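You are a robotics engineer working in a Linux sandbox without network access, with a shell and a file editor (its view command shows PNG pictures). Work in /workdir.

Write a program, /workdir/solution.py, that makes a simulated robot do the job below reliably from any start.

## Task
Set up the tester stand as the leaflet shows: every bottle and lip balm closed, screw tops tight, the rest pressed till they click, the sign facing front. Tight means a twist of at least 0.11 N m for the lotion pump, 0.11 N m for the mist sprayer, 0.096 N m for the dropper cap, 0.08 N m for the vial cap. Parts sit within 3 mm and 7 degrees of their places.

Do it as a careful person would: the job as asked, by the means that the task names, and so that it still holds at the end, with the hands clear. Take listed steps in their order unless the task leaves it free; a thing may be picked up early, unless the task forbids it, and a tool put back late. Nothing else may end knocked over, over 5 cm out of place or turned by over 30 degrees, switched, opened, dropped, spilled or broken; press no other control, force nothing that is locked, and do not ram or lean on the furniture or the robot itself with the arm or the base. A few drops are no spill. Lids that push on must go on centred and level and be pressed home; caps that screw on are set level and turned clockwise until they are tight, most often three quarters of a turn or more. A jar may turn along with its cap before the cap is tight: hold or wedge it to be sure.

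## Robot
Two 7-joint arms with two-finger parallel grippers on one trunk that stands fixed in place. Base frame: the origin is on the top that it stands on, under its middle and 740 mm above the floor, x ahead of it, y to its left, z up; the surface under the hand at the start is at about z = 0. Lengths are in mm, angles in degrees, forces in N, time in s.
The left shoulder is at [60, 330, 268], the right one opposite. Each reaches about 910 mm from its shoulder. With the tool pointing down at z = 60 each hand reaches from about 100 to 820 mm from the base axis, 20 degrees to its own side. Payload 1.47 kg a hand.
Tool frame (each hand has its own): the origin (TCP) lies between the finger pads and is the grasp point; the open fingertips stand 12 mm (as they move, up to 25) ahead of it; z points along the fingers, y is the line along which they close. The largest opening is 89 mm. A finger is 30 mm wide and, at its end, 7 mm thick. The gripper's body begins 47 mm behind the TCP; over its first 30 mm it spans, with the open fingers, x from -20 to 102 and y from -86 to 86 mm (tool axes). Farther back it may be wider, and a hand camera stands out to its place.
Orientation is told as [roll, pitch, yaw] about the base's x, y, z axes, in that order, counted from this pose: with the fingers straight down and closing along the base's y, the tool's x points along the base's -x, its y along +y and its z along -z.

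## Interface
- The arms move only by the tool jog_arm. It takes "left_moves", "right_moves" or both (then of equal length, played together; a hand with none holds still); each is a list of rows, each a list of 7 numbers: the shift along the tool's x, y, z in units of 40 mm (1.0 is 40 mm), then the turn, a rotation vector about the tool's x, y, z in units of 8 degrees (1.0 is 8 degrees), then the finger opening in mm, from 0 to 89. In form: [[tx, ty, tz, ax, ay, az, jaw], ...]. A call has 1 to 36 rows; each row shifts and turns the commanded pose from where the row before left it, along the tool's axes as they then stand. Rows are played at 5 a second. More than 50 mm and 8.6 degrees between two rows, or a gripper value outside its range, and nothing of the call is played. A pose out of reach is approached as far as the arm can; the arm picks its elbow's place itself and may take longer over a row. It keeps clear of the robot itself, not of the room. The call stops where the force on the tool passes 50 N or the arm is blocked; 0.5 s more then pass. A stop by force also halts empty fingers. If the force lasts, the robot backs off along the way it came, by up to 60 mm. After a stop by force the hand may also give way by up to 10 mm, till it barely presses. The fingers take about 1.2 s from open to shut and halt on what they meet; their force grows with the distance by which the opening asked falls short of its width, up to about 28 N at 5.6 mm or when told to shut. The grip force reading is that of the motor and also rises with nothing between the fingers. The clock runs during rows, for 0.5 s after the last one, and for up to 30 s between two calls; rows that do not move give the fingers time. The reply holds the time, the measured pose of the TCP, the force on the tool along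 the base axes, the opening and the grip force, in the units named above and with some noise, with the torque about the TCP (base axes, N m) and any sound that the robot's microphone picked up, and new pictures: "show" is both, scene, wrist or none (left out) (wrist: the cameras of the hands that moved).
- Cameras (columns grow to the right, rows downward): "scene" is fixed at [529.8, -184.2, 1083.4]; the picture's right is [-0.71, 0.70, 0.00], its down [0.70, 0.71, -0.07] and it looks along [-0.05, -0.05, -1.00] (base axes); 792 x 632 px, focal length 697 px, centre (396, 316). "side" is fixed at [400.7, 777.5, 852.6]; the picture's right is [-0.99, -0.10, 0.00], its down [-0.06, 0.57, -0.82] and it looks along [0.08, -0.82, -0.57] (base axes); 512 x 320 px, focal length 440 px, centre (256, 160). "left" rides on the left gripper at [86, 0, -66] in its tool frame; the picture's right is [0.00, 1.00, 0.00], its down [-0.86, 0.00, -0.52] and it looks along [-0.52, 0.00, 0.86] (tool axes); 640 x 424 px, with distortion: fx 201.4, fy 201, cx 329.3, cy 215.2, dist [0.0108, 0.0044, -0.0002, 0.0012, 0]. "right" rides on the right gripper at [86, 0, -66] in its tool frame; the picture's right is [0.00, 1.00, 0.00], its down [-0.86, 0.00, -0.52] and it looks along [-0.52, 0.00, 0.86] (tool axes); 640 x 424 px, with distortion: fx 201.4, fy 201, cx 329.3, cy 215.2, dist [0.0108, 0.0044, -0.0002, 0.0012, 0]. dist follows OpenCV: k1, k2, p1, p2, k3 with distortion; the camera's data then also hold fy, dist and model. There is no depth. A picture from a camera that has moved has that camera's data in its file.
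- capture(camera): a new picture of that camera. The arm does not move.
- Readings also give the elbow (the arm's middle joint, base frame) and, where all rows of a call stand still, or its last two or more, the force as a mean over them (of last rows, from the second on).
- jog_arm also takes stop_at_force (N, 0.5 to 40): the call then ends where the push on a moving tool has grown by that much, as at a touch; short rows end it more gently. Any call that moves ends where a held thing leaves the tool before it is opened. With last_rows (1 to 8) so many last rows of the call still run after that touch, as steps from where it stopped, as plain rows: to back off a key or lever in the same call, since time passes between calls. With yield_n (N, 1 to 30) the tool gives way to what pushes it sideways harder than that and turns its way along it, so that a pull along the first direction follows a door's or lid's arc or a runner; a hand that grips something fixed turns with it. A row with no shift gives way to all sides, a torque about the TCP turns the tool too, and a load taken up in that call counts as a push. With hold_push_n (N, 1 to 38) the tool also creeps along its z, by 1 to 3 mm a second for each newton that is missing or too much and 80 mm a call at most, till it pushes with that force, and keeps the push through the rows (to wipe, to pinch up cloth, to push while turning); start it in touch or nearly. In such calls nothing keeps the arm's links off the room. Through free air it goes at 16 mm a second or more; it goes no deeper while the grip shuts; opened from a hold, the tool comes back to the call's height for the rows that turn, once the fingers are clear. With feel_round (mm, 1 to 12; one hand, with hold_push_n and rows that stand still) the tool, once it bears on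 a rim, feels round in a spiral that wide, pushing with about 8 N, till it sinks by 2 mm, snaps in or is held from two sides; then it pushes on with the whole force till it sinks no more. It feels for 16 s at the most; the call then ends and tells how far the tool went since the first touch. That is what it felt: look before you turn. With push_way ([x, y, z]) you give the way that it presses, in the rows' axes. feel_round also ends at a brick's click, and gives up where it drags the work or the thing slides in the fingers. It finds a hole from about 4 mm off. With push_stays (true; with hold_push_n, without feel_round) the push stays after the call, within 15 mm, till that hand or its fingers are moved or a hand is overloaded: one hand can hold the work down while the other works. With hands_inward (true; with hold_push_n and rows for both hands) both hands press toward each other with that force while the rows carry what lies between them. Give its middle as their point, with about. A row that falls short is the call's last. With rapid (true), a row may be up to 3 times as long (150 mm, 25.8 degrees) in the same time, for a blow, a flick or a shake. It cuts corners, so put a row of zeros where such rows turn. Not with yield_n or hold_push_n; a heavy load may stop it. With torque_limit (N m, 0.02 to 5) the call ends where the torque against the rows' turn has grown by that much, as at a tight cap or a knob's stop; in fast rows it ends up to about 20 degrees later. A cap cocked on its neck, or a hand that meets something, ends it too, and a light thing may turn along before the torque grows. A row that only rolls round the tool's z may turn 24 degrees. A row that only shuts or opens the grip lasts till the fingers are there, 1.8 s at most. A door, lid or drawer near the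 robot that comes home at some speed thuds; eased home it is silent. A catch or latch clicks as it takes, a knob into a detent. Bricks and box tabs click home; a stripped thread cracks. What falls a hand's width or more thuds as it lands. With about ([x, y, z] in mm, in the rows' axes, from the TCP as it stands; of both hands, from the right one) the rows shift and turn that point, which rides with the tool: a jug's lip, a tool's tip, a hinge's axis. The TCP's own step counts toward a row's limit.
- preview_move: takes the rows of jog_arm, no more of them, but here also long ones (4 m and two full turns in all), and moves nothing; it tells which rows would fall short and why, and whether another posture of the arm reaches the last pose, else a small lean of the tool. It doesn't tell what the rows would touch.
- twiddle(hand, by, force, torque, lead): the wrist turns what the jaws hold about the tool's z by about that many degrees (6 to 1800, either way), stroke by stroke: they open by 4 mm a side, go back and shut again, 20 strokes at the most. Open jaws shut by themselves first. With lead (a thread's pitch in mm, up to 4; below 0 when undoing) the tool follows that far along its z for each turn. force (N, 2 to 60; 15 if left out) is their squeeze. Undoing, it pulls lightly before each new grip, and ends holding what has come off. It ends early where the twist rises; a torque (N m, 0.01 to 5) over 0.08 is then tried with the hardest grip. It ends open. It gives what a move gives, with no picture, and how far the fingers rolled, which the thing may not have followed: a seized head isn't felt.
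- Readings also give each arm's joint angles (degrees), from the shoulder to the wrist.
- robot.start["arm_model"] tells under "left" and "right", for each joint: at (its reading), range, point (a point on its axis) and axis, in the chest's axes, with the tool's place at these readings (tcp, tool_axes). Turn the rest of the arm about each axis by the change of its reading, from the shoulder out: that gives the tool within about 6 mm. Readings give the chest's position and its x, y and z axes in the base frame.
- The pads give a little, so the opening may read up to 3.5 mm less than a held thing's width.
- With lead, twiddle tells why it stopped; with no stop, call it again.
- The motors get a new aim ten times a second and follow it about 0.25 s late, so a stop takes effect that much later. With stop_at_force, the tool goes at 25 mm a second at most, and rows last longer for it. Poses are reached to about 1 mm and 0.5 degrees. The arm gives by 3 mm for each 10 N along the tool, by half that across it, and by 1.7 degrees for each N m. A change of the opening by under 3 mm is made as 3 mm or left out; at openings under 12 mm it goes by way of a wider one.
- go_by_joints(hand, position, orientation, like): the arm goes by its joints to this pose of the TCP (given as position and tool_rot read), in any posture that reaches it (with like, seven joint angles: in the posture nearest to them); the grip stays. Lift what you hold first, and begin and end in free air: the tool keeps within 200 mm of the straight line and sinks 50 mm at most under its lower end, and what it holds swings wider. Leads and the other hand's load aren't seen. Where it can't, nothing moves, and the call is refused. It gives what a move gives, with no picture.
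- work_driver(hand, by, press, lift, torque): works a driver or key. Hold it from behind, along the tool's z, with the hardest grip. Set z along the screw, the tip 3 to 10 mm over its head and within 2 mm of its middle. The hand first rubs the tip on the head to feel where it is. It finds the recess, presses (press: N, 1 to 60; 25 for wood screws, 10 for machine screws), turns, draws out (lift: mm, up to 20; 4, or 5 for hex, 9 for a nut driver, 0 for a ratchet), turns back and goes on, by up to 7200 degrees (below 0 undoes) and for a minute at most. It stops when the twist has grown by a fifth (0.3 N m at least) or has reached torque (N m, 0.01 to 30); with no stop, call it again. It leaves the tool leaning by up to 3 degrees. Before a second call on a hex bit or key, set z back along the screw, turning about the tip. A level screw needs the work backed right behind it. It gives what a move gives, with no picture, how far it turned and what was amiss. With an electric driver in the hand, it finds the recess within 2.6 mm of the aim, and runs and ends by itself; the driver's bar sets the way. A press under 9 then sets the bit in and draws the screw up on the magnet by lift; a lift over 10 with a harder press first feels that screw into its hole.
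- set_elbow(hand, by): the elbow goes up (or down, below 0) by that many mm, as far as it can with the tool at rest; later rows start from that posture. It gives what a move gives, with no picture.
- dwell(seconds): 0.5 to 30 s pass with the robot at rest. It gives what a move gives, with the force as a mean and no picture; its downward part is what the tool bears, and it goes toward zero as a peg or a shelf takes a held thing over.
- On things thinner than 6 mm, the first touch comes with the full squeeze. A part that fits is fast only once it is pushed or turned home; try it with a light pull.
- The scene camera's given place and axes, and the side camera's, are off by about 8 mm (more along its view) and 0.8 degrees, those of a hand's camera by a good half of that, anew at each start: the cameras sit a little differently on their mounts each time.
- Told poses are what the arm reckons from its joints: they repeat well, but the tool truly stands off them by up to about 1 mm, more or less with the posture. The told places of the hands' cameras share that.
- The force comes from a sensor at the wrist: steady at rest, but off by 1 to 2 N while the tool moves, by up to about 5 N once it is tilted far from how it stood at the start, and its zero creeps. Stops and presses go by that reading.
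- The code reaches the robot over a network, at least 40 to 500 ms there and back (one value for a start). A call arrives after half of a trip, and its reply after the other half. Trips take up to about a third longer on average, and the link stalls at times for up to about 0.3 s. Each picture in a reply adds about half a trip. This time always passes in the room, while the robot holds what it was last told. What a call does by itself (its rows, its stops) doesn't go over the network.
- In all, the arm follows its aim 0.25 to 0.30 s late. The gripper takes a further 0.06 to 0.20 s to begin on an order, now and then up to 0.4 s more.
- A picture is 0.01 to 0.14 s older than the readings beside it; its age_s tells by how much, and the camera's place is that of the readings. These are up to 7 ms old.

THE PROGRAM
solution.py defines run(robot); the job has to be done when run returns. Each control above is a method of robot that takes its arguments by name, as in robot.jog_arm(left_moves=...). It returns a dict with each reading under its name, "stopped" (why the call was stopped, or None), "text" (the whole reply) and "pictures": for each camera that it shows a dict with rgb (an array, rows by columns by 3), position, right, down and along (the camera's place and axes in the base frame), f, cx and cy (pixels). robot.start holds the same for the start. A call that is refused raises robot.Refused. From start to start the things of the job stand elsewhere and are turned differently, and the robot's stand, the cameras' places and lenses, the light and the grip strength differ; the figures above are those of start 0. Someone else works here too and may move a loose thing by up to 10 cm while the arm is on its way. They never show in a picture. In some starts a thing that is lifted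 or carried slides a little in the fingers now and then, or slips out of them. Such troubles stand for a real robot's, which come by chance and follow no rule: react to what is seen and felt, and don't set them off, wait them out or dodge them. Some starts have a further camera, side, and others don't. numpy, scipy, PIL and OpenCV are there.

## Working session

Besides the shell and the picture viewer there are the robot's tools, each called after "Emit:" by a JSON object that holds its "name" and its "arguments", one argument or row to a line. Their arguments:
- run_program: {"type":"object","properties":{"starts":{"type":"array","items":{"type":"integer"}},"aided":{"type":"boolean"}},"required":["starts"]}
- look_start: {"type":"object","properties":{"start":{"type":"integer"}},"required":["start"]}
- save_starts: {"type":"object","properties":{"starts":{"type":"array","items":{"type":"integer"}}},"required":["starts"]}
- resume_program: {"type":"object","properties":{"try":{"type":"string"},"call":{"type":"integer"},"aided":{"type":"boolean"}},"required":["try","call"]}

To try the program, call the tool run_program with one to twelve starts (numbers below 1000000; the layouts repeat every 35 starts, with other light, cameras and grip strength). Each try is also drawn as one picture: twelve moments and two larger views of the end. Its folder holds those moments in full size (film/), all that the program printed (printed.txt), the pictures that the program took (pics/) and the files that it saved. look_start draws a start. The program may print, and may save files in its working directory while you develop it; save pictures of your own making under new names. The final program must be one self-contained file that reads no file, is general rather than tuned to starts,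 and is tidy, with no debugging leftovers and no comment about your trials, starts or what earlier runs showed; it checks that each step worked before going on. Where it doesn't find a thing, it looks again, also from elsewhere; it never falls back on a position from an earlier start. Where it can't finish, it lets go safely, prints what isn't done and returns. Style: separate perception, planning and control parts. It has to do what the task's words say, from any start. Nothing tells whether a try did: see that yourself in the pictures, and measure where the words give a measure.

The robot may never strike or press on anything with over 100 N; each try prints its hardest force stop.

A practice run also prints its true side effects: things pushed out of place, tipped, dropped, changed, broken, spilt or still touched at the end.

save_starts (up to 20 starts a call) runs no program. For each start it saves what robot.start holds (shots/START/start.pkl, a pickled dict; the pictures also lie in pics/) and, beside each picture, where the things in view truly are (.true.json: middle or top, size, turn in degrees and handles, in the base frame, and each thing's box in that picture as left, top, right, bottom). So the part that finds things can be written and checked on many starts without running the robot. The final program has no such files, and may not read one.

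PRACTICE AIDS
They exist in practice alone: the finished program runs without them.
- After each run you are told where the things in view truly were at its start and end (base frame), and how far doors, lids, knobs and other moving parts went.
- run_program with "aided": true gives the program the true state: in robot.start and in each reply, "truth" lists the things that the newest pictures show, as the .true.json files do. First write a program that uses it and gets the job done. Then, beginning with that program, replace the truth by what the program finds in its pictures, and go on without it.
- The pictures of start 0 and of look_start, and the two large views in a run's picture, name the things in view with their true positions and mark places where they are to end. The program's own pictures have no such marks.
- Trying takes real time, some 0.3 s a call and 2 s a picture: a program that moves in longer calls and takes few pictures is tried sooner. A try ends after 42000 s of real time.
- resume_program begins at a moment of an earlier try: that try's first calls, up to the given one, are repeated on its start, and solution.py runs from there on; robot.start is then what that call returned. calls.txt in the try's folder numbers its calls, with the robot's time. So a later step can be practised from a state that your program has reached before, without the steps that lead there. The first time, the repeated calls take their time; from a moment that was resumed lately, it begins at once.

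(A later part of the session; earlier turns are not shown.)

```bash
cd /workdir; wc -l dev/src/*.py; ls dev; ls runs | tail -5
```

```text
# NOTES (keep up to date; context gets compacted)
## Task facts
Leaflet steps (keep order): 1 stand (already there) 2 bottles into upper holes (lotion,mist,serum,vial from -u to +u) 3 pump/sprayer/dropper (screw), roller (press)
4 wide cover(lotion), slim cover(mist), vial cap(screw) 5 tubes pink,yellow,green,purple 6 balm caps (same colours) 7 sign in slot. No labels in leaflet -> yaw free.
Stand frame S: origin stand centre on table, u = base yaw 135, v = back (base 225). start0 origin (515.55,-332.75); starts 1,14,25,31: (480.4,-296.9).
Stand u+-130, v -75..75, step at v=-15, z 30 / 50; upper holes v=16.4 u=-92,-24,40,98 r=21,18,15,11.3 floor z=34; lower holes v=-43.6 u=+-30,+-90 r 9.3; slot v 56.8..64.2 u+-86
Mat u+-360, v -180..140, z=8 (things on it wake and roll slowly once anything on it is touched). Sign starts at v=120 (170x4x110, z 8..118). Table: v>-228,u>-505. Wall v~565, cork board ~535 (elbow hit it at v=482!).
Posts (u,v,top): A(173,87,~102) B(252,90, holds sprayer) C(318,90,66) D(295,21.5,20); rings r~12.5 h~16 at u=-185.5,-245.5 v=-55.5; u=-186,-246,-306 v=11.4
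Truth list lacks balm caps; its yaw is useless for lying things. Lying at start: pump,dropper,roller,vial cap,slim cover nearly always; wide cover, serum, vial, tubes sometimes.
## Robot
xArm7; j7 dead zone when camera side points to own shoulder. jog = min-norm IK (predictable), go_by_joints = linear in joints. tip(w)=sqrt(3025-(w/2-9)^2)-30.
TR(yaw,tilt): tilt>0 camera side up; camera side dir = yaw+180. Camera looks straight down at tilt 31. Table-level tilt range about -40..65.
Hand cam mount error up to 9 mm along view, f 0.5%, centre 1-2 px: calibrate on the stand edges (0.2 px).
Exploration helpers: dev/xk.py, dev/xv.py (not for the final file). Write logs to a file (printed tail costs tokens). Each run reply costs ~1.3k tokens per start.
   169 dev/src/a_geometry.py
   125 dev/src/b_robot.py
   168 dev/src/c_things.py
    77 dev/src/d2_parts.py
   358 dev/src/d3_search.py
   151 dev/src/d4_judge.py
   362 dev/src/d_vision.py
   548 dev/src/e_planning.py
   207 dev/src/f_control.py
   143 dev/src/g_scout.py
   252 dev/src/h_skills.py
   123 dev/src/i_job.py
  2683 total
__pycache__
armfit.py
build.py
cal1.py
cal2.py
cal3.py
collect.py
dry.py
drycollect.py
dryjob.py
ds.py
ed.py
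exp.py
harness.py
lg.sh
measure.py
mont.py
old
out.txt
pics.pkl
prof.py
rect.py
rl.py
show.py
src
t1.py
t2.py
t3.py
t4.py
t5.py
t6.py
t7.py
t8.py
tclose.py
top.py
tposes.py
tsearch.py
v1.py
v10.py
v2.py
v3.py
v4.py
v5.py
v6.py
v7.py
v8.py
v9.py
xk.py
xv.py
020_start21
020_start30
021_start0
022_start0
023_start0
```

```bash
cd /workdir/dev/src; cat i_job.py h_skills.py
```

```text
from h_skills import *
# ======================================================================================================================
# THE JOB
# ======================================================================================================================


class Job:
    """The leaflet's steps, in its order."""

    TRIES, AWKWARD = 5, 20.0

    def __init__(self, robot):
        self.rig = Rig(robot)
        self.scout, self.skills = Scout(self.rig), Skills(self.rig)
        self.way_back = None                     # the stroke and the pose with which the held part was taken

    @property
    def world(self):
        return self.rig.world

    def plan(self, name, source):
        """How the right hand would take a part from source to its place."""
        hand = self.rig.right
        room = self.rig.room(hand, [name], [(name, source), (name, resting_place(self.world, name))], handled=name)
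        return plan_setting(hand.arm, room, name, hand.joints, source)

    def cost_onward(self, name, pose):
        transfer = self.plan(name, pose)
        return transfer.cost if transfer else np.inf

    def take(self, hand, name, transfer):
        d = lambda st: (round(azimuth(st.low[:3, 0]) - 135), round(np.degrees(np.arcsin(st.low[2, 0]))), st.opening, round(float(st.cost), 1))  # DEBUG
        print("PLAN", name, f"{transfer.cost:.1f}", hand.side, transfer.hold[:3, 3], d(transfer.pick), d(transfer.place))  # DEBUG
        self.way_back = transfer.pick, self.world.parts[name]
        self.skills.pick(hand, name, transfer)

    def stage(self, hand, name, limit):
        """Moves a part to where, and turns it to how, it is easier to take. Returns False if that costs over limit."""
        world, kind, source = self.world, KINDS[name], self.world.parts[name]
        self.rig.park(self.rig.other(hand))
        room = self.rig.room(hand, handled=name)
        found = best_leaving(world, name, world.middle(name),
                             lambda pose: plan_transfer(hand.arm, room, kind, hand.joints, source, pose,
                                                        floor_at(world, kind, pose)),
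                             lambda pose: self.cost_onward(name, pose))
        if not found or found[0].cost > limit:
            return False
        transfer, pose = found
        self.take(hand, name, transfer)
        self.skills.lay_down(hand, transfer.place, pose)
        return True

    def fetch_and_set(self, name):
        rig = self.rig
        for _ in range(3):
            self.scout.locate(rig.right, name)
            transfer = self.plan(name, self.world.parts[name])
            cost = transfer.cost if transfer else np.inf
            if cost < self.AWKWARD or not (self.stage(rig.right, name, cost - 3) or self.stage(rig.left, name, cost - 8)):
                break
            transfer = None
        if not transfer:
            raise Trouble(f"no way is found to bring the {name} to its place")
        rig.park(rig.left)
        self.take(rig.right, name, transfer)
        self.skills.set_in_place(rig.right, transfer.place)

    def put_down(self, hand):
        """Leaves what a hand holds where it is best taken up again; else where it came from."""
        world, kind = self.world, hand.held
        self.skills.check_grip(hand)
        hand.rise()
        room = self.rig.room(hand)
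        found = None if kind.length else best_leaving(
            world, kind.name, hand.pose[:3, 3],
            lambda pose: plan_placing(hand.arm, room, kind, hand.joints, hand.hold, pose, floor_at(world, kind, pose)),
            lambda pose: min(self.cost_onward(kind.name, pose), 60))
        self.skills.lay_down(hand, *(found or self.way_back))

    def let_go_safely(self):
        """Puts down what a hand holds, and brings both hands into free air."""
        for hand in self.rig.hands:
            hand.ease_off()
            try:
                if hand.held:
                    self.put_down(hand)
            except Trouble as trouble:
                print(f"Putting down: {trouble}.")
            if not hand.held and hand.rise_to is not None and hand.jaw == 0 and hand.width > 5:
                hand.set_jaw(hand.width + 9)
            hand.rise()

    def do_step(self, name):
        world, kind, hand = self.world, KINDS[name], self.rig.right
        for _ in range(self.TRIES):
            if name in world.closed or kind.on and kind.on not in world.closed:
                return
            try:
                print("STEP", name)  # DEBUG
                if name not in world.seated:
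                    self.fetch_and_set(name)
                if name not in world.closed:
                    (self.skills.screw if kind.twist else self.skills.press)(hand, name)
            except Trouble as trouble:
                print(f"Trouble: {trouble}.")
                self.let_go_safely()

    def carry_out(self):
        self.scout.survey()
        for name in KINDS:
            self.do_step(name)
        self.rig.park(self.rig.right)


def run(robot):
    job = Job(robot)
    try:
        job.carry_out()
    except (Trouble, robot.Refused) as trouble:
        print(f"Giving up: {trouble}.")
        job.let_go_safely()
    undone = [name for name in KINDS if not job.world or name not in job.world.closed]
    print("Not done: " + ", ".join(undone) + "." if undone else "The stand is set up.")
from g_scout import *
# ======================================================================================================================
# CONTROL: taking, setting, screwing and pressing
# ======================================================================================================================


class Skills:
    """What a hand does with one part. Each skill checks its own result and raises Trouble where that is amiss."""

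    NEAR = 28.0                                  # the height above a grip from which the last look is taken
    LEAD, TURNING_PUSH, HARDEST_PRESS = 3.0, 17.0, 42.0

    def __init__(self, rig):
        self.rig = rig

    @property
    def world(self):
        return self.rig.world

    def sight(self, views, name):
        """Corrects a loose part's pose from new views, and makes sure that it has not been moved away.

        The last view counts most, since the arm's own errors are there the most like those at the grip.
        """
        world, kind, screens = self.world, KINDS[name], world_screens(self.world, name)
        spread = spread_of(kind, world.parts[name])
        fit = fit_part(views, kind, world.parts[name], screens, spread)
        last = fit_part(views[-1:], kind, fit.pose, screens, np.minimum(spread / 2, 0.6), reaches=(2.0, 1.3))
        print("SIGHT", name, f"{fit.share:.2f} {last.share:.2f} n{last.count} d{fit.doubt:.2f}", carry(last.pose, UP * kind.middle) - world.middle(name))  # DEBUG
        if last.count > 15 and last.share < 0.35:
            raise Trouble(f"the {name} is no longer where it was")
        world.parts[name] = last.pose

    def grip_pose(self, name, transfer):
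        """Where the tool has to be to take a part as planned, now that its pose is known better."""
        kind, pose = KINDS[name], self.world.parts[name]
        low = tool_for(transfer.pick.low, transfer.hold, pose, keep_heading=kind.length > 0)
        return shifted(low, UP * max(floor_at(self.world, kind, pose) - pad_bottom(low, kind.width), 0))

    def pick(self, hand, name, transfer):
        rig, world, kind, stroke = self.rig, self.world, KINDS[name], transfer.pick
        rig.approach(hand, stroke)
        views = [rig.view(hand.side)]
        self.sight(views, name)
        hand.glide(shifted(self.grip_pose(name, transfer), UP * self.NEAR))
        views.append(rig.view(hand.side))
        self.sight(views, name)
        low = self.grip_pose(name, transfer)
        if not np.isfinite(rig.room(hand, handled=name).hand_cost(shifted(low, UP * 0.5)[None], stroke.opening)[0]):
            raise Trouble(f"there is no room for the fingers at the {name}")
        hand.glide(shifted(low, UP * (self.NEAR - 6)))
        if hand.feel_down(low, pace=3.0, force=4.0) > 2.5:
            raise Trouble(f"the fingers met something on their way down to the {name}")
        hand.set_jaw(0)
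        if not hand.grips(kind):
            width = hand.width
            hand.set_jaw(stroke.opening)
            raise Trouble(f"the fingers closed to {width:.0f} mm where the {name} should be")
        source = world.parts.pop(name)
        hand.held, hand.hold = kind, between_jaws(kind, np.linalg.inv(hand.pose) @ source)
        hand.rise()
        self.measure_hold(hand, [rig.view(hand.side)], TAKEN_LYING_SPREAD if is_lying(source) else TAKEN_STANDING_SPREAD)

    def check_grip(self, hand):
        """Makes sure that the part is still between the fingers; if not, it is sought below them first."""
        if not hand.grips(hand.held):
            kind, below, hand.held = hand.held, hand.pose[:3, 3], None
            below[2] = self.world.ground(below) + kind.width / 2
            self.world.parts[kind.name] = along(below - [kind.middle, 0, 0], direction(0.0))
            self.world.missing.add(kind.name)
            raise Trouble(f"the {kind.name} slipped out of the fingers")

    def measure_hold(self, hand, views, spread=CARRIED_SPREAD):
        self.check_grip(hand)
        fit = fit_hold([view.in_tool_frame() for view in views], hand.held, hand.hold, spread)
        print("HOLD", f"{fit.share:.2f} n{fit.count} d{fit.doubt:.2f}", carry(fit.pose, UP * hand.held.middle) - carry(hand.hold, UP * hand.held.middle), f"{angle_between(fit.pose[:3, 2], hand.hold[:3, 2]):.1f}")  # DEBUG
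        hand.hold = fit.pose

    def check_way_up(self, hand, views):
        """A clear cover shows only when it is upright which of its ends is the closed one."""
        gain = top_is_closed([view.in_tool_frame() for view in views], hand.held, hand.hold)
        print("WAYUP", f"{gain:.3f}")  # DEBUG
        if gain < 0:
            hand.hold = hand.hold @ make_pose(turn(1, 180.0), UP * hand.held.height)
            raise Trouble(f"the {hand.held.name} is held upside down")

    def let_go(self, hand, opening):
        """Opens the fingers on a part that rests on something, and withdraws."""
        self.world.parts[hand.held.name] = hand.pose @ hand.hold
        hand.held = None
        hand.set_jaw(opening)
        hand.rise()

    def lay_down(self, hand, stroke, pose):
        """Leaves the held part loose, at about that pose."""
        kind = hand.held
        self.rig.approach(hand, stroke)
        self.check_grip(hand)
        low = tool_for(stroke.low, hand.hold, pose, keep_heading=kind.length > 0)
        hand.move(shifted(low, UP * 12), pace=5.0, stop_at_force=4.0)
        if not hand.stopped:
            hand.feel_down(shifted(low, -UP * 5))
        self.let_go(hand, stroke.opening)

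    def aim(self, hand, stroke):
        """Looks past the held part at its place. Returns the tool pose that sets it there."""
        rig, world, kind = self.rig, self.world, hand.held
        low = tool_for(stroke.low, hand.hold, resting_place(world, kind.name), keep_heading=kind.length > 0)
        depth = entry_depth(kind)
        rim = carry(resting_place(world, kind.name), ring(kind.width / 2, depth, 12))

        def screens_at(pose):
            return (hand_screens(pose, hand.width) + part_screens(kind, pose @ hand.hold) + world_screens(world, kind.on))

        views = []
        for pose in plan_peeks(hand.arm, rig.room(hand), hand.joints, shifted(low, UP * (depth + 8)), hand.opening,
                               hand.load, rim, screens_at):
            hand.glide(pose)
            views.append(rig.view(hand.side))
        self.measure_hold(hand, views)
        if kind.clear:
            self.check_way_up(hand, views)
        if kind.on:
            self.measure_seated(views, kind.on)
        else:
            self.measure_stand(views)
        return tool_for(low, hand.hold, resting_place(world, kind.name), keep_heading=kind.length > 0)

    def measure_stand(self, views):
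        stand, share = fit_stand(views, self.world.stand, world_screens(self.world))
        print("STAND", f"{share:.2f}", stand[:3, 3] - self.world.stand[:3, 3])  # DEBUG
        if share < 0.3:
            raise Trouble("the stand is not where it was")
        self.world.stand = stand

    def measure_seated(self, views, name):
        fit = fit_seated(views, self.world, name)
        print("SEATED", name, f"{fit.share:.2f} n{fit.count} d{fit.doubt:.2f}", fit.pose[:3, 3] - self.world.parts[name][:3, 3], carry(np.linalg.inv(self.world.stand), fit.pose[:3, 3]))  # DEBUG
        if fit.share < 0.3:
            raise Trouble(f"the {name} is not seen in its place")
        self.world.parts[name] = fit.pose

    def insert(self, hand, low):
        """Lowers the held part till it rests in its place. Where it meets a rim, it tries again a little to the side."""
        kind = hand.held
        depth, slack = entry_depth(kind), max(0.45 * engagement(kind), 2.5)
        hand.glide(shifted(low, UP * (depth + 6)))
        for offset in np.vstack([np.zeros(3), ring(0.9, 0, 6)[[0, 3, 1, 4, 2, 5]], ring(1.8, 0, 10)]):
            aim = shifted(low, turn(2, azimuth(low[:3, 1]) + 90) @ offset)
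            if offset.any():
                hand.glide(shifted(aim, UP * (hand.height - low[2, 3] + 2.5)), pace=2.0)
            if hand.height - low[2, 3] > 20:
                hand.feel_down(shifted(aim, UP * 18), pace=1.8)
            if not hand.stopped:
                hand.feel_down(shifted(aim, -UP * 6))
            self.check_grip(hand)
            gap = hand.height - low[2, 3]
            print("INSERT", kind.name, offset, f"gap {gap:.1f} foot {(hand.pose @ hand.hold)[2, 3]:.1f}")  # DEBUG
            if not hand.stopped:
                raise Trouble(f"the {kind.name} found nothing to rest on")
            if gap < slack:
                return
        raise Trouble(f"the {kind.name} does not go into its place")

    def set_in_place(self, hand, stroke):
        rig, world, kind, name = self.rig, self.world, hand.held, hand.held.name
        rig.approach(hand, stroke)
        self.check_grip(hand)
        low = self.aim(hand, stroke)
        if (pad_bottom(low, kind.width) < resting_place(world, name)[2, 3] + kind.reach - 2.5
                or not np.isfinite(rig.room(hand).hand_cost(shifted(low, UP * 2.5)[None], stroke.opening)[0])):
            raise Trouble(f"the {name} has shifted too far in the fingers")
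        clicks = hand.clicks
        self.insert(hand, low)
        self.let_go(hand, stroke.opening)
        world.parts[name] = resting_place(world, name)
        world.seated.add(name)
        if hand.clicks > clicks and not kind.twist or not kind.on:
            self.mark_closed(name)
        try:
            self.measure_seated([rig.view(hand.side)], name)
        except Trouble:
            self.mark_lost(name)
            raise

    def mark_closed(self, name):
        self.world.parts[name] = shifted(self.world.parts[name], -UP * KINDS[name].travel)
        self.world.closed.add(name)

    def mark_lost(self, name):
        self.world.seated.discard(name)
        self.world.closed.discard(name)
        self.world.missing.add(name)

    def come_over(self, hand, name, stroke):
        """Brings the empty hand over a part in the stand. Returns the stroke's low pose, corrected by a look."""
        before = self.world.parts[name][:3, 3]
        self.rig.approach(hand, stroke)
        hand.glide(shifted(stroke.low, UP * self.NEAR))
        self.measure_seated([self.rig.view(hand.side)], name)
        return shifted(stroke.low, (self.world.parts[name][:3, 3] - before) * [1, 1, 0])

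    def screw(self, hand, name):
        """Turns a top till the twist is well over what it needs, pushing down so that its bottle stays put."""
        kind, world = KINDS[name], self.world
        stroke, arc = plan_turning(hand.arm, self.rig.room(hand, handled=name), kind, world.parts[name], hand.joints)
        low, turned = self.come_over(hand, name, stroke), 0.0
        hand.glide(shifted(low, UP * (self.NEAR - 4)))
        if hand.feel_down(low, pace=3.0, force=4.0) > 2.5:
            raise Trouble(f"the fingers met something on their way down to the {name}")
        while turned < 1300:
            tare = hand.force
            hand.set_jaw(0)
            if not hand.grips(kind):
                raise Trouble(f"the fingers do not find the {name}")
            push = self.TURNING_PUSH + 5 * (turned > 850)
            for share in (0.6, 1.0):
                hand.bear_down(share * push, tare)
            turned += hand.roll(arc, self.LEAD, pace=6.0, torque_limit=1.5 * kind.twist)
            tight = bool(hand.stopped)
            hand.ease_off()
            print("SCREW", name, round(turned), f"sunk {low[2, 3] - hand.height:.1f}", tight)  # DEBUG
            hand.set_jaw(stroke.opening)
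            if tight:
                hand.rise()
                return self.mark_closed(name)
            hand.glide(shifted(low, -UP * min(self.LEAD * turned / 360, kind.travel)) @ upright(np.zeros(3), arc / 2))
            hand.glide(shifted(low, -UP * min(self.LEAD * turned / 360, kind.travel)))
        raise Trouble(f"the {name} does not get tight")

    def press(self, hand, name):
        """Presses a top with the shut fingertips, harder and harder, till it clicks."""
        kind, world = KINDS[name], self.world
        stroke = plan_pressing(hand.arm, self.rig.room(hand, [name]), kind, world.parts[name], hand.joints)
        low = self.come_over(hand, name, stroke)
        hand.glide(shifted(low, UP * 6), rest=2)
        tare, clicks = hand.force, hand.clicks
        first = hand.feel_down(shifted(low, -UP * 8)) - 8
        if not hand.stopped:
            self.mark_lost(name)
            raise Trouble(f"the fingertips do not find the {name}")
        for force in np.arange(10.0, self.HARDEST_PRESS + 1, 8.0):
            if hand.clicks == clicks:
                hand.bear_down(force, tare)
        hand.ease_off()
        hand.move(shifted(low, UP * (first + 1)))  # DEBUG
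        last = hand.feel_down(shifted(low, -UP * 10)) - 10  # DEBUG
        print("PRESS", name, f"first {first:.1f} last {last:.1f} top {hand.height - fingertip(0):.1f}", hand.clicks - clicks)  # DEBUG
        hand.rise()
        if hand.clicks == clicks:
            raise Trouble(f"the {name} does not click")
        self.mark_closed(name)
```

```bash
cd /workdir/dev/src; cat g_scout.py f_control.py c_things.py
```

```text
from f_control import *
# ======================================================================================================================
# CONTROL: looking for things
# ======================================================================================================================


class Scout:
    """Moves the hands' cameras about to keep the world up to date."""

    ROUNDS = ({"left": ((210, -50), (330, -60), (350, 110)),
               "right": ((-320, -20), (-170, -20), (-20, -40), (120, 0), (240, 60))},
              {"left": ((420, 10), (290, 150), (270, -130)),
               "right": ((-390, 90), (-250, -130), (-230, 110), (-60, -140), (90, -140), (170, 130))})
    OVER_PARTS, OVER_LEAFLET, LOOKING_JAW = 120.0, 280.0, 56.0

    def __init__(self, rig):
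        self.rig, self.looks = rig, dict.fromkeys(KINDS, 0)

    @property
    def world(self):
        return self.rig.world

    def look_at(self, hand, points, sights, distance, room, screens=Screens()):
        """Views of the points from about these directions; those that cannot be had are left out."""
        views = []
        hand.rise()
        hand.set_jaw(max(hand.jaw, self.LOOKING_JAW))
        for sight in sights:
            joints = plan_view(hand.arm, room, hand.joints, hand.opening, points, sight, distance, screens)
            try:
                if joints is not None:
                    self.rig.travel(hand, joints, room)
                    views.append(self.rig.view(hand.side))
            except Trouble as trouble:
                print(f"A view is left out: {trouble}.")
        return views

    def look_down(self, hand, spots):
        """Views from well above spots on the bench."""
        room = self.rig.room(hand, blanket=self.OVER_LEAFLET if self.world.leaflet is None else self.OVER_PARTS)
        return [view for spot in spots for view in self.look_at(hand, spot[None], [-UP], 250.0, room)]

    def look_round(self, spots):
        """Views of the whole bench."""
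        views = []
        for hand in self.rig.hands:
            if hand is self.rig.right or self.world.parts:
                self.rig.park(self.rig.other(hand))
            views += self.look_down(hand, carry(self.world.stand, [(x, y, MAT_TOP) for x, y in spots[hand.side]]))
        return views

    def first_glance(self):
        """Finds the stand roughly in the first pictures, or else in new ones from higher up."""
        rig = self.rig
        views = [rig.as_view(camera, picture) for camera, picture in rig.robot.start["pictures"].items()]
        for _ in range(3):
            stand = spot_stand(views)
            if stand is not None:
                return World(stand, find_leaflet(views, stand))
            for hand in rig.hands:
                hand.glide(shifted(hand.pose, UP * 50))
            views = [rig.view(camera) for camera in ("scene", "left", "right")]
        raise Trouble("the stand is not to be seen")

    def calibrate(self, views, spread, reaches):
        """Fits the stand's pose and the lenses of the hands' cameras. Returns whether the stand's edges bear them out."""
        world, lenses = self.world, [hand.lens for hand in self.rig.hands]
        world.stand, share = fit_stand(views, world.stand, world_screens(world), spread, reaches, lenses)
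        print("CALIBRATE", f"{share:.2f}", world.stand[:3, 3], *[lens.round(2).tolist() for lens in lenses])  # DEBUG
        return share > 0.4

    def survey(self):
        """Finds the stand, the leaflet and the parts, and calibrates the hands' cameras on the stand's edges."""
        rig, views = self.rig, []
        world = rig.world = self.first_glance()
        for spots in self.ROUNDS:
            views += self.look_round(spots)
            measured = self.calibrate(views, (15, 15, 0.3, 2), (10, 7, 5, 4, 3, 2, 1.5))
            leaflet = find_leaflet(views, world.stand)
            world.leaflet = world.leaflet if leaflet is None else leaflet
            self.find(views, [name for name in KINDS if name not in world.parts])
            print("SURVEY", world.missing, {n: carry(np.linalg.inv(world.stand), world.middle(n)).round().tolist() + [round(azimuth(p[:3, 2])) * is_lying(p), round(angle_between(p[:3, 2], UP))] for n, p in world.parts.items()})  # DEBUG
            if measured and leaflet is not None and not world.missing:
                break
        if not measured or world.leaflet is None:
            raise Trouble("the stand and the leaflet cannot be measured")
        room = rig.room(rig.right, blanket=self.OVER_PARTS if world.missing else Room.NOTHING)
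        for across, heading, elevation in ((60, 150, -50), (60, 60, -70), (-60, 10, -50), (-40, -90, -60)):
            point = carry(world.stand, [(across, 0, HIGH_TOP)])
            views += self.look_at(rig.right, point, [world.stand[:3, :3] @ direction(heading, elevation)], 150.0, room)
        self.calibrate(views, (3, 3, 0.3, 0.5), (3, 2, 1.5, 1.5))

    def find(self, views, wanted, centre=None, radius=np.inf):
        """Updates the world from the views, searching them afresh for the wanted parts."""
        world = self.world
        if "sign" in wanted:
            known = [world.parts["sign"]] if "sign" in world.parts else []
            poses = (sign_pose(views, world, pose) for pose in [*known, find_sign(views, world.stand)] if pose is not None)
            pose = next((pose for pose in poses if pose is not None), None)
            world.missing = world.missing - {"sign"} if pose is not None else world.missing | {"sign"}
            world.parts.update({} if pose is None else {"sign": pose})
        take_stock(views, world, [name for name in wanted if name != "sign"], centre, radius)

    def look_closely(self, hand, name):
        """Views of a loose part from two sides, of a lying one towards its ends; of a small grey one from a third side.

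        Each time that a part is looked at anew, the sides are turned on a little.
        """
        world, kind = self.world, KINDS[name]
        pose, middle = world.parts[name], world.middle(name)
        across = pose[:3, 2] if is_lying(pose) else np.cross(UP, middle - hand.arm.shoulder)
        first = azimuth(pose[:3, 1] if kind.length else across) + (0, 25, -25)[self.looks[name] % 3]
        sides = (0, 90, 180) if kind.height < 35 and kind.paints[0][1] in GREYS else (0, 180)
        self.looks[name] += 1
        distance = 150.0 if kind.height < 35 or is_lying(pose) else 200.0
        return self.look_at(hand, carry(pose, kind.skin(12)), direction(first + np.array(sides), -55.0), distance,
                            self.rig.room(hand), world_screens(world, name))

    def search(self, names):
        """Looks for missing parts: first around where they were, then all over the bench."""
        world, hand = self.world, self.rig.right
        for name in names:
            if name in world.missing and name in world.parts:
                centre = world.middle(name) * [1, 1, 0]
                self.rig.park(self.rig.left)
                self.find(self.look_down(hand, centre + ring(70, MAT_TOP, 3)), [name], centre, 160)
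        for spots in self.ROUNDS:
            if world.missing & set(names):
                self.find(self.look_round(spots), list(world.missing))

    def locate(self, hand, name):
        """Makes sure where a loose part is and how it lies."""
        for _ in range(3):
            self.search([name])
            if name in self.world.missing:
                break
            self.rig.park(self.rig.other(hand))
            before = self.world.middle(name)
            self.find(self.look_closely(hand, name), [name], before, 60)
            print("LOCATE", name, self.world.missing, carry(np.linalg.inv(self.world.stand), self.world.middle(name)), self.world.middle(name) - before, f"h{azimuth(self.world.parts[name][:3, 2]):.0f} t{angle_between(self.world.parts[name][:3, 2], UP):.0f}")  # DEBUG
            if name not in self.world.missing and np.linalg.norm(self.world.middle(name) - before) < 30:
                return
        raise Trouble(f"the {name} is not to be found")
from e_planning import *
# ======================================================================================================================
# CONTROL: one hand
# ======================================================================================================================


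class Hand:
    """Commands for one arm and its gripper, their latest readings, and what the fingers hold."""

    ROW_SHIFT, ROW_TURN, MOST_ROWS = 40.0, 8.0, 36
    GIVE = np.array([0.25, 0.25, 0.62])          # mm by which the arm gives for each newton
    SPLAY = 0.35                                 # mm that a pushing tool strays outward for each mm that it gives

    def __init__(self, robot, side):
        self.robot, self.side, self.arm = robot, side, Arm(side)
        self.reading = {**robot.start, "stopped": None}
        self.jaw = min(self.width, WIDEST)
        self.lens = np.zeros(len(LENS_SPREAD))
        self.held, self.hold = None, None        # a part's kind, and its pose in the tool frame
        self.strain = np.zeros(3)                # how far the commanded pose has been pushed past the true one
        self.rise_to = None                      # the height of free air, while the hand is down among things
        self.clicks = 0

    def read(self, name):
        return np.array(self.reading[f"{self.side}_{name}"], float)

    @property
    def pose(self):
        axes = Rotation.from_euler("xyz", self.read("tool_rot"), degrees=True).as_matrix() @ tool_axes(180.0, 0.0)
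        return make_pose(axes, self.read("position"))

    @property
    def height(self):
        return self.read("position")[2]

    @property
    def joints(self):
        return self.read("joint angles")

    @property
    def force(self):
        return self.read("contact_force")

    @property
    def width(self):
        return float(self.read("grip_width"))

    @property
    def opening(self):
        return round(self.width)

    @property
    def stopped(self):
        return self.reading["stopped"]

    @property
    def load(self):
        return carry(self.hold, self.held.skin(8)) if self.held else NO_LOAD

    def grips(self, kind):
        return -3.6 < self.width - kind.width < 1.5 and "left the tool" not in (self.stopped or "")

    def play(self, poses, jaw=None, rest=0, **options):
        """Jogs through the poses, one row each, and then rests for some rows."""
        self.jaw = self.jaw if jaw is None else float(np.clip(jaw, 0, WIDEST))
        rows, last = [], self.pose
        for pose in poses:
            step = np.linalg.inv(last) @ pose
            swing = Rotation.from_matrix(step[:3, :3]).as_rotvec(degrees=True)
            rows.append([*(step[:3, 3] / self.ROW_SHIFT).tolist(), *(swing / self.ROW_TURN).tolist(), self.jaw])
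            last = pose
        rows += [[0.0] * 6 + [self.jaw]] * rest
        self.reading = self.robot.jog_arm(**{f"{self.side}_moves": rows}, **options)
        heard = self.reading["text"].partition("heard:")[2].partition("\n")[0]
        self.clicks += "snap" in heard or "click" in heard
        if self.stopped:
            self.strain = np.zeros(3)

    def move(self, pose, jaw=None, pace=30.0, rest=0, **options):
        """Goes straight to a pose, at most pace mm a row."""
        distance, angle = apart(self.pose, pose)
        count = min(int(max(distance / pace, angle / self.ROW_TURN)) + 1, self.MOST_ROWS - rest)
        self.play(between(self.pose, pose, count), jaw, rest, **options)

    def glide(self, pose, **options):
        """Goes straight to a pose through what should be free air."""
        self.move(pose, **options)
        if self.stopped or apart(self.pose, pose)[0] > 4:
            raise Trouble(f"the {self.side} hand did not get where it was sent ({self.stopped or 'it fell short'})")

    def feel_down(self, pose, pace=0.7, force=3.0):
        """Creeps towards a pose till it touches something. Returns by how much it stayed above the pose."""
        self.move(pose, pace=pace, stop_at_force=force)
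        return self.height - pose[2, 3]

    def roll(self, by, lead=0.0, pace=8.0, **options):
        """Turns the tool about its own axis, following a thread with that lead. Returns how far it turned."""
        start, angles = self.pose, steps(0, by, max(pace, abs(by) / self.MOST_ROWS + 0.01))[1:]
        self.play(start @ upright(UP * lead * angles[:, None] / 360, angles), **options)
        return by / 2 + wrap(azimuth(start[:3, :3].T @ self.pose[:3, 0]) - by / 2)

    def bear_down(self, force, tare):
        """Corrects the push, so that it is straight down and of that force; tare is the force read with no push."""
        shift = (self.force - tare - UP * force) * self.GIVE
        shift += self.SPLAY * shift[2] * unit((self.pose[:3, 3] - self.arm.shoulder) * [1, 1, 0])
        self.strain = self.strain + shift
        self.move(shifted(self.pose, shift), pace=3.0, rest=3)

    def ease_off(self):
        if self.strain.any():
            strain, self.strain = self.strain, np.zeros(3)
            self.move(shifted(self.pose, -strain), pace=10.0, rest=1)

    def set_jaw(self, opening):
        if abs(opening - self.jaw) >= 3:
            self.play([], opening, rest=1)

    def rise(self):
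        """Goes straight up into free air."""
        self.ease_off()
        if self.rise_to is not None and self.rise_to > self.height + 2:
            self.move(shifted(self.pose, UP * (self.rise_to - self.height)))
        self.rise_to = None

    def swing(self, postures):
        """Swings the joints through the postures. Returns False, and notes it, where the robot refuses one."""
        for joints in postures:
            pose = self.arm.tool(joints)
            angles = roll_pitch_yaw(pose[:3, :3] @ tool_axes(180.0, 0.0).T)
            try:
                self.reading = self.robot.go_by_joints(hand=self.side, position=pose[:3, 3].tolist(),
                                                       orientation=angles.tolist(), like=joints.tolist())
            except self.robot.Refused:
                self.arm.refused.append(joints)
                return False
            if self.stopped:
                raise Trouble(f"the {self.side} arm was stopped on its way ({self.stopped})")
        return True


# ======================================================================================================================
# CONTROL: both arms in free air
# ======================================================================================================================


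class Rig:
    """The two hands and the world that they move in. One hand works while the other is parked."""

    PARKING = {"left": ((560, -380, 250), (600, -300, 300)), "right": ((-40, 130, 300), (-120, 100, 320))}

    def __init__(self, robot):
        self.robot, self.world = robot, None
        self.hands = self.left, self.right = Hand(robot, "left"), Hand(robot, "right")
        self.parked = set()

    def other(self, hand):
        return self.left if hand is self.right else self.right

    def room(self, hand, without=(), extra=(), **more):
        other = self.other(hand)
        return Room(self.world, [*self.world.others(*without), *extra], other.arm.balls(other.joints), **more)

    def as_view(self, camera, picture):
        """A picture that was taken just now, with the parts of the robot that hide things in it."""
        screens = Screens()
        for hand in self.hands:
            screens += arm_screens(hand.arm, hand.joints, with_hand=hand.side != camera)
            if hand.held:
                screens += part_screens(hand.held, hand.pose @ hand.hold, -1.0)
        for hand in self.hands:
            if hand.side == camera:
                return View(picture, hand.lens, screens + hand_screens(hand.pose, hand.width), hand.pose, hand.width)
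        return View(picture, np.zeros(len(LENS_SPREAD)), screens)

    def view(self, camera):
        return self.as_view(camera, self.robot.capture(camera=camera)["pictures"][camera])

    def travel(self, hand, joints, room=None):
        """Swings an arm to a posture, around all that is in the way."""
        hand.rise()
        self.parked.discard(hand.side)
        room = room or self.room(hand)
        for _ in range(3):
            way = route(hand.arm, room, hand.joints, joints, hand.opening, hand.load)
            if way is None:
                break
            if hand.swing(way):
                return
        raise Trouble(f"the {hand.side} arm finds no free way")

    def approach(self, hand, stroke):
        """Brings a hand to the top of a stroke."""
        if not hand.held:
            hand.rise()
            hand.set_jaw(stroke.opening)
        self.travel(hand, stroke.joints)
        hand.rise_to = stroke.high[2, 3]

    def park(self, hand):
        if hand.side not in self.parked:
            hand.rise()
            room = self.room(hand)
            joints = plan_rest(hand.arm, room, hand.joints, carry(self.world.stand, self.PARKING[hand.side]))
            if joints is None:
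                raise Trouble(f"there is no room to park the {hand.side} arm")
            self.travel(hand, joints, room)
            self.parked.add(hand.side)
from b_robot import *
# ======================================================================================================================
# MODELS: the things. The stand's frame has its origin on the bench under the stand's middle, x along the rows of holes
# from the lotion's end, and y towards the back.
# ======================================================================================================================

MAT, MAT_TOP = (-360.0, 360.0, -180.0, 140.0), 8.0
STAND_HALF_LENGTH, STAND_HALF_DEPTH, STAND_STEP, LOW_TOP, HIGH_TOP = 130.0, 75.2, -15.2, 30.0, 50.0
BACK_ROW, FRONT_ROW, SLOT_ROW = 16.4, -43.6, 60.5
SLOT_HALF_LENGTH, SLOT_HALF_WIDTH = 86.0, 3.7
POSTS = [(186, 89.7, 8.2, 5.3, 95), (252, 89.7, 8.2, 5.3, 82), (318.2, 89.7, 8.2, 5.3, 66), (295.2, 21.6, 8.2, 5.3, 20),
         (-185, -55.3, 11.8, 9.1, 16), (-245, -55.3, 11.8, 9.1, 16), (-185, 11.8, 14, 11.2, 16),
         (-245, 11.8, 11.8, 9.1, 16), (-305, 11.8, 11.8, 9.1, 16)]                      # x, y, radius, bore, top
MAT_PRINT = (258.0, 328.0, -175.0, -154.0)
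BENCH = (-500.0, 540.0, -222.0, 330.0)           # the part of the bench on which parts are looked for
ROBOT_MAT = (-168.0, 500.0, -305.0, 77.0)        # from the robot's base, along the stand's axes
WALL = 530.0                                     # y of the pin board behind the bench
LEAFLET_WIDTH, LEAFLET_HEIGHT, LEAFLET_SLOPE = 420.0, 297.0, 60.0


@dataclass(frozen=True, eq=False)
class Kind:
    """A part. Its own frame has the origin at its foot and z along its axis."""

    name: str
    profile: tuple                               # (z, radius) from foot to top
    paints: tuple                                # (z up to which it holds, paint) from foot to top
    band: tuple                                  # the z range that the fingers close on
    reach: float                                 # the lowest z that the fingers may reach while it is set in place
    home: tuple                                  # where its foot belongs, in the stand's frame
    on: str = ""                                 # the part that it closes
    travel: float = 0.0                          # how far it is screwed or pressed down from where it first rests
    twist: float = 0.0                           # N m that make it tight; 0 if it has no thread
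    mouth: tuple = ()                            # (z, radius) of its opening
    length: float = 0.0                          # only for the flat sign: its extent along x

    @cached_property
    def height(self):
        return self.profile[-1][0]

    @cached_property
    def middle(self):
        return float(np.mean(self.band))

    @cached_property
    def width(self):
        return 2 * float(np.interp(self.middle, *np.transpose(self.profile)))

    @cached_property
    def clear(self):
        return self.paints[-1][1] == "clear"

    @cached_property
    def stands(self):
        """Whether it can stand on its foot without a holder."""
        return self.profile[0][1] > 5

    @cached_property
    def flanks(self):
        """(slant of its axis, height of its middle) for each way in which it can lie on level ground."""
        corners, found = np.array(self.profile, float), []
        while len(corners) > 1:
            slopes = azimuth(corners[1:] - corners[0])
            end = 1 + np.flatnonzero(slopes > slopes.max() - 0.01)[-1]
            side, slope = corners[end] - corners[0], slopes.max()
            if np.linalg.norm(side) > 4.5:
                found.append((90 - slope, (corners[0] - [self.middle, 0]) @ direction(slope + 90)[:2]))
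            corners = corners[end:]
        return found

    @cached_property
    def rims(self):
        """(z, radius) of the circles at which the profile has a sharp corner."""
        corners = np.array([(self.profile[0][0], 0), *self.profile, (self.height, 0)], float)
        sharp = angle_between(*[np.diff(corners, axis=0)[part] for part in (slice(None, -1), slice(1, None))]) > 50
        return [corner for corner in corners[1:-1][sharp] if corner[1] > 4] + [self.mouth] * bool(self.mouth)

    @lru_cache(maxsize=None)
    def skin(self, spacing, slimmer=0.0):
        if self.length:
            half = max(self.width / 2 - slimmer, 0.1)
            return box(-self.length / 2, self.length / 2, -half, half, 0, self.height, spacing)
        return lathe([(z, max(radius - slimmer, 1.0)) for z, radius in self.profile], spacing)


def bottle(name, paint, radius, shoulder, neck_start, neck, height, bore, across):
    bulge = (0.3 * shoulder + 0.7 * neck_start, 0.75 * radius + 0.25 * neck)
    profile = ((0, radius - 0.6), (4, radius), (shoulder, radius), bulge, (neck_start, neck), (height, neck))
    return Kind(name, profile, ((height, paint),), (shoulder - 22, shoulder), 22, (across, BACK_ROW, 34),
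                mouth=(height, bore))


COLOURS = ("pink", "yellow", "green", "purple")
KINDS = {kind.name: kind for kind in [
    bottle("lotion bottle", "white", 20, 68, 77, 10.5, 90, 8, -92),
    bottle("mist bottle", "teal", 17, 60, 68, 9, 80, 6.5, -24),
    bottle("serum bottle", "amber", 14, 46, 52, 8.5, 64, 5.7, 40),
    bottle("scent vial", "blue", 10.3, 50, 52, 8, 64, 5.5, 98),
    Kind("lotion pump", ((0, 2), (54, 2), (60, 4.5), (69.2, 4.5), (69.2, 13.4), (83.7, 13.4), (83.7, 9.6), (92, 9.6),
                         (92, 3), (94.5, 3), (94.5, 7.2), (107, 7.2)), ((69.1, "white"), (94, "gold"), (107, "white")),
         (70, 84), 67, (-92, BACK_ROW, 42), "lotion bottle", 6.2, 0.11),
    Kind("mist sprayer", ((0, 2), (43, 2), (49, 4), (59.7, 4), (59.7, 11.9), (73.3, 11.9), (73.3, 8.1), (81.5, 8.1),
                          (81.5, 3), (85, 3), (85, 5.9), (96.7, 5.9)), ((59.6, "white"), (96.7, "black")),
         (60, 73), 55, (-24, BACK_ROW, 43.7), "mist bottle", 6.2, 0.11),
    Kind("dropper cap", ((0, 1), (7, 2.7), (45, 2.7), (45, 11.5), (59.5, 11.5), (59.5, 5.6), (66, 5.6), (73, 6.7),
                         (80, 6.7), (84, 3.5)), ((44.9, "clear"), (84, "white")),
         (45, 59.5), 42, (40, BACK_ROW, 41), "serum bottle", 6.2, 0.096),
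    Kind("roller insert", ((0, 5), (8, 5.3), (8, 7.5), (15, 7.5), (17.8, 4.8), (18, 3.8), (21, 1.4)),
         ((18, "white"), (21, "silver")), (8, 15), 7, (98, BACK_ROW, 90), "scent vial", 1.3),
    Kind("wide cover", ((0, 12.3), (25, 12.3), (27, 11.4)), ((27, "clear"),),
         (2, 25), 2, (-92, BACK_ROW, 125.7), "lotion pump", 2.3),
    Kind("slim cover", ((0, 10.8), (25, 10.8), (27, 9.9)), ((27, "clear"),),
         (2, 25), 2, (-24, BACK_ROW, 117), "mist sprayer", 2.3),
    Kind("vial cap", ((0, 10.4), (29, 10.4)), ((29, "silver"),),
         (2, 29), 2, (98, BACK_ROW, 87), "roller insert", 6.2, 0.08, mouth=(0, 8)),
    *[Kind(f"{colour} tube", ((0, 8.4), (47, 8.4), (47, 6.9), (59, 6.9), (60, 6)),
           ((0.5, colour), (7, "white"), (59.1, colour), (60, "white")), (25, 47), 20, (-90 + 60 * i, FRONT_ROW, 16))
      for i, colour in enumerate(COLOURS)],
    *[Kind(f"{colour} cap", ((0, 8.7), (16, 8.7)), ((16, colour),),
           (2, 16), 2, (-90 + 60 * i, FRONT_ROW, 63.3), f"{colour} tube", 2.2, mouth=(0, 7))
      for i, colour in enumerate(COLOURS)],
    Kind("sign", ((0, 2), (110, 2)), ((110, "pink"),), (85, 110), 60, (0, SLOT_ROW, 34), length=170),
]}                                               # in the leaflet's order
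HOLES = {"lotion bottle": 21.0, "mist bottle": 18.0, "serum bottle": 15.0, "scent vial": 11.3,
         **{f"{colour} tube": 9.3 for colour in COLOURS}}                                # radius, by what stands in it


@lru_cache(maxsize=None)
def stack(name, raised=0.0):
    """A part in its place, or raised above it, as one body with all that it sits on. The part's own foot is its origin."""
    kind = KINDS[name]
    if not kind.on:
        return kind
    base = stack(kind.on)
    below = np.array(base.profile) - [kind.home[2] + raised - KINDS[kind.on].home[2], 0]
    skirt = next(i for i, (z, radius) in enumerate(kind.profile) if radius >= np.interp(z + 0.01, *below.T) - 1)
    cut = kind.profile[skirt][0] - 0.01
    profile = [*map(tuple, below[below[:, 0] < cut]), (cut, np.interp(cut, *below.T)), *kind.profile[skirt:]]
    return replace(kind, profile=tuple(profile), mouth=())


@dataclass
class World:
    """What is known: the poses of the stand, the leaflet (the middle of its lower edge) and the parts."""

    stand: np.ndarray
    leaflet: np.ndarray = None
    parts: dict = field(default_factory=dict)
    seated: set = field(default_factory=set)     # the parts that sit in the stand
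    closed: set = field(default_factory=set)     # those of them that are screwed tight or pressed home
    missing: set = field(default_factory=set)    # the parts that were not seen where they were thought to be

    def home(self, name):
        """Where a part belongs: on the part that it closes if that is seated, else by the stand's measures."""
        kind = KINDS[name]
        if kind.on in self.seated:
            return shifted(self.parts[kind.on], UP * (kind.home[2] - KINDS[kind.on].home[2]))
        return self.stand @ upright(kind.home)

    def middle(self, name):
        return carry(self.parts[name], UP * KINDS[name].middle)

    def others(self, *names):
        return [(name, pose) for name, pose in self.parts.items() if name not in names]

    def ground(self, points):
        """Height of the mat or the bench under points."""
        return self.stand[2, 3] + MAT_TOP * (outside(carry(np.linalg.inv(self.stand), points), MAT) < 0)
```

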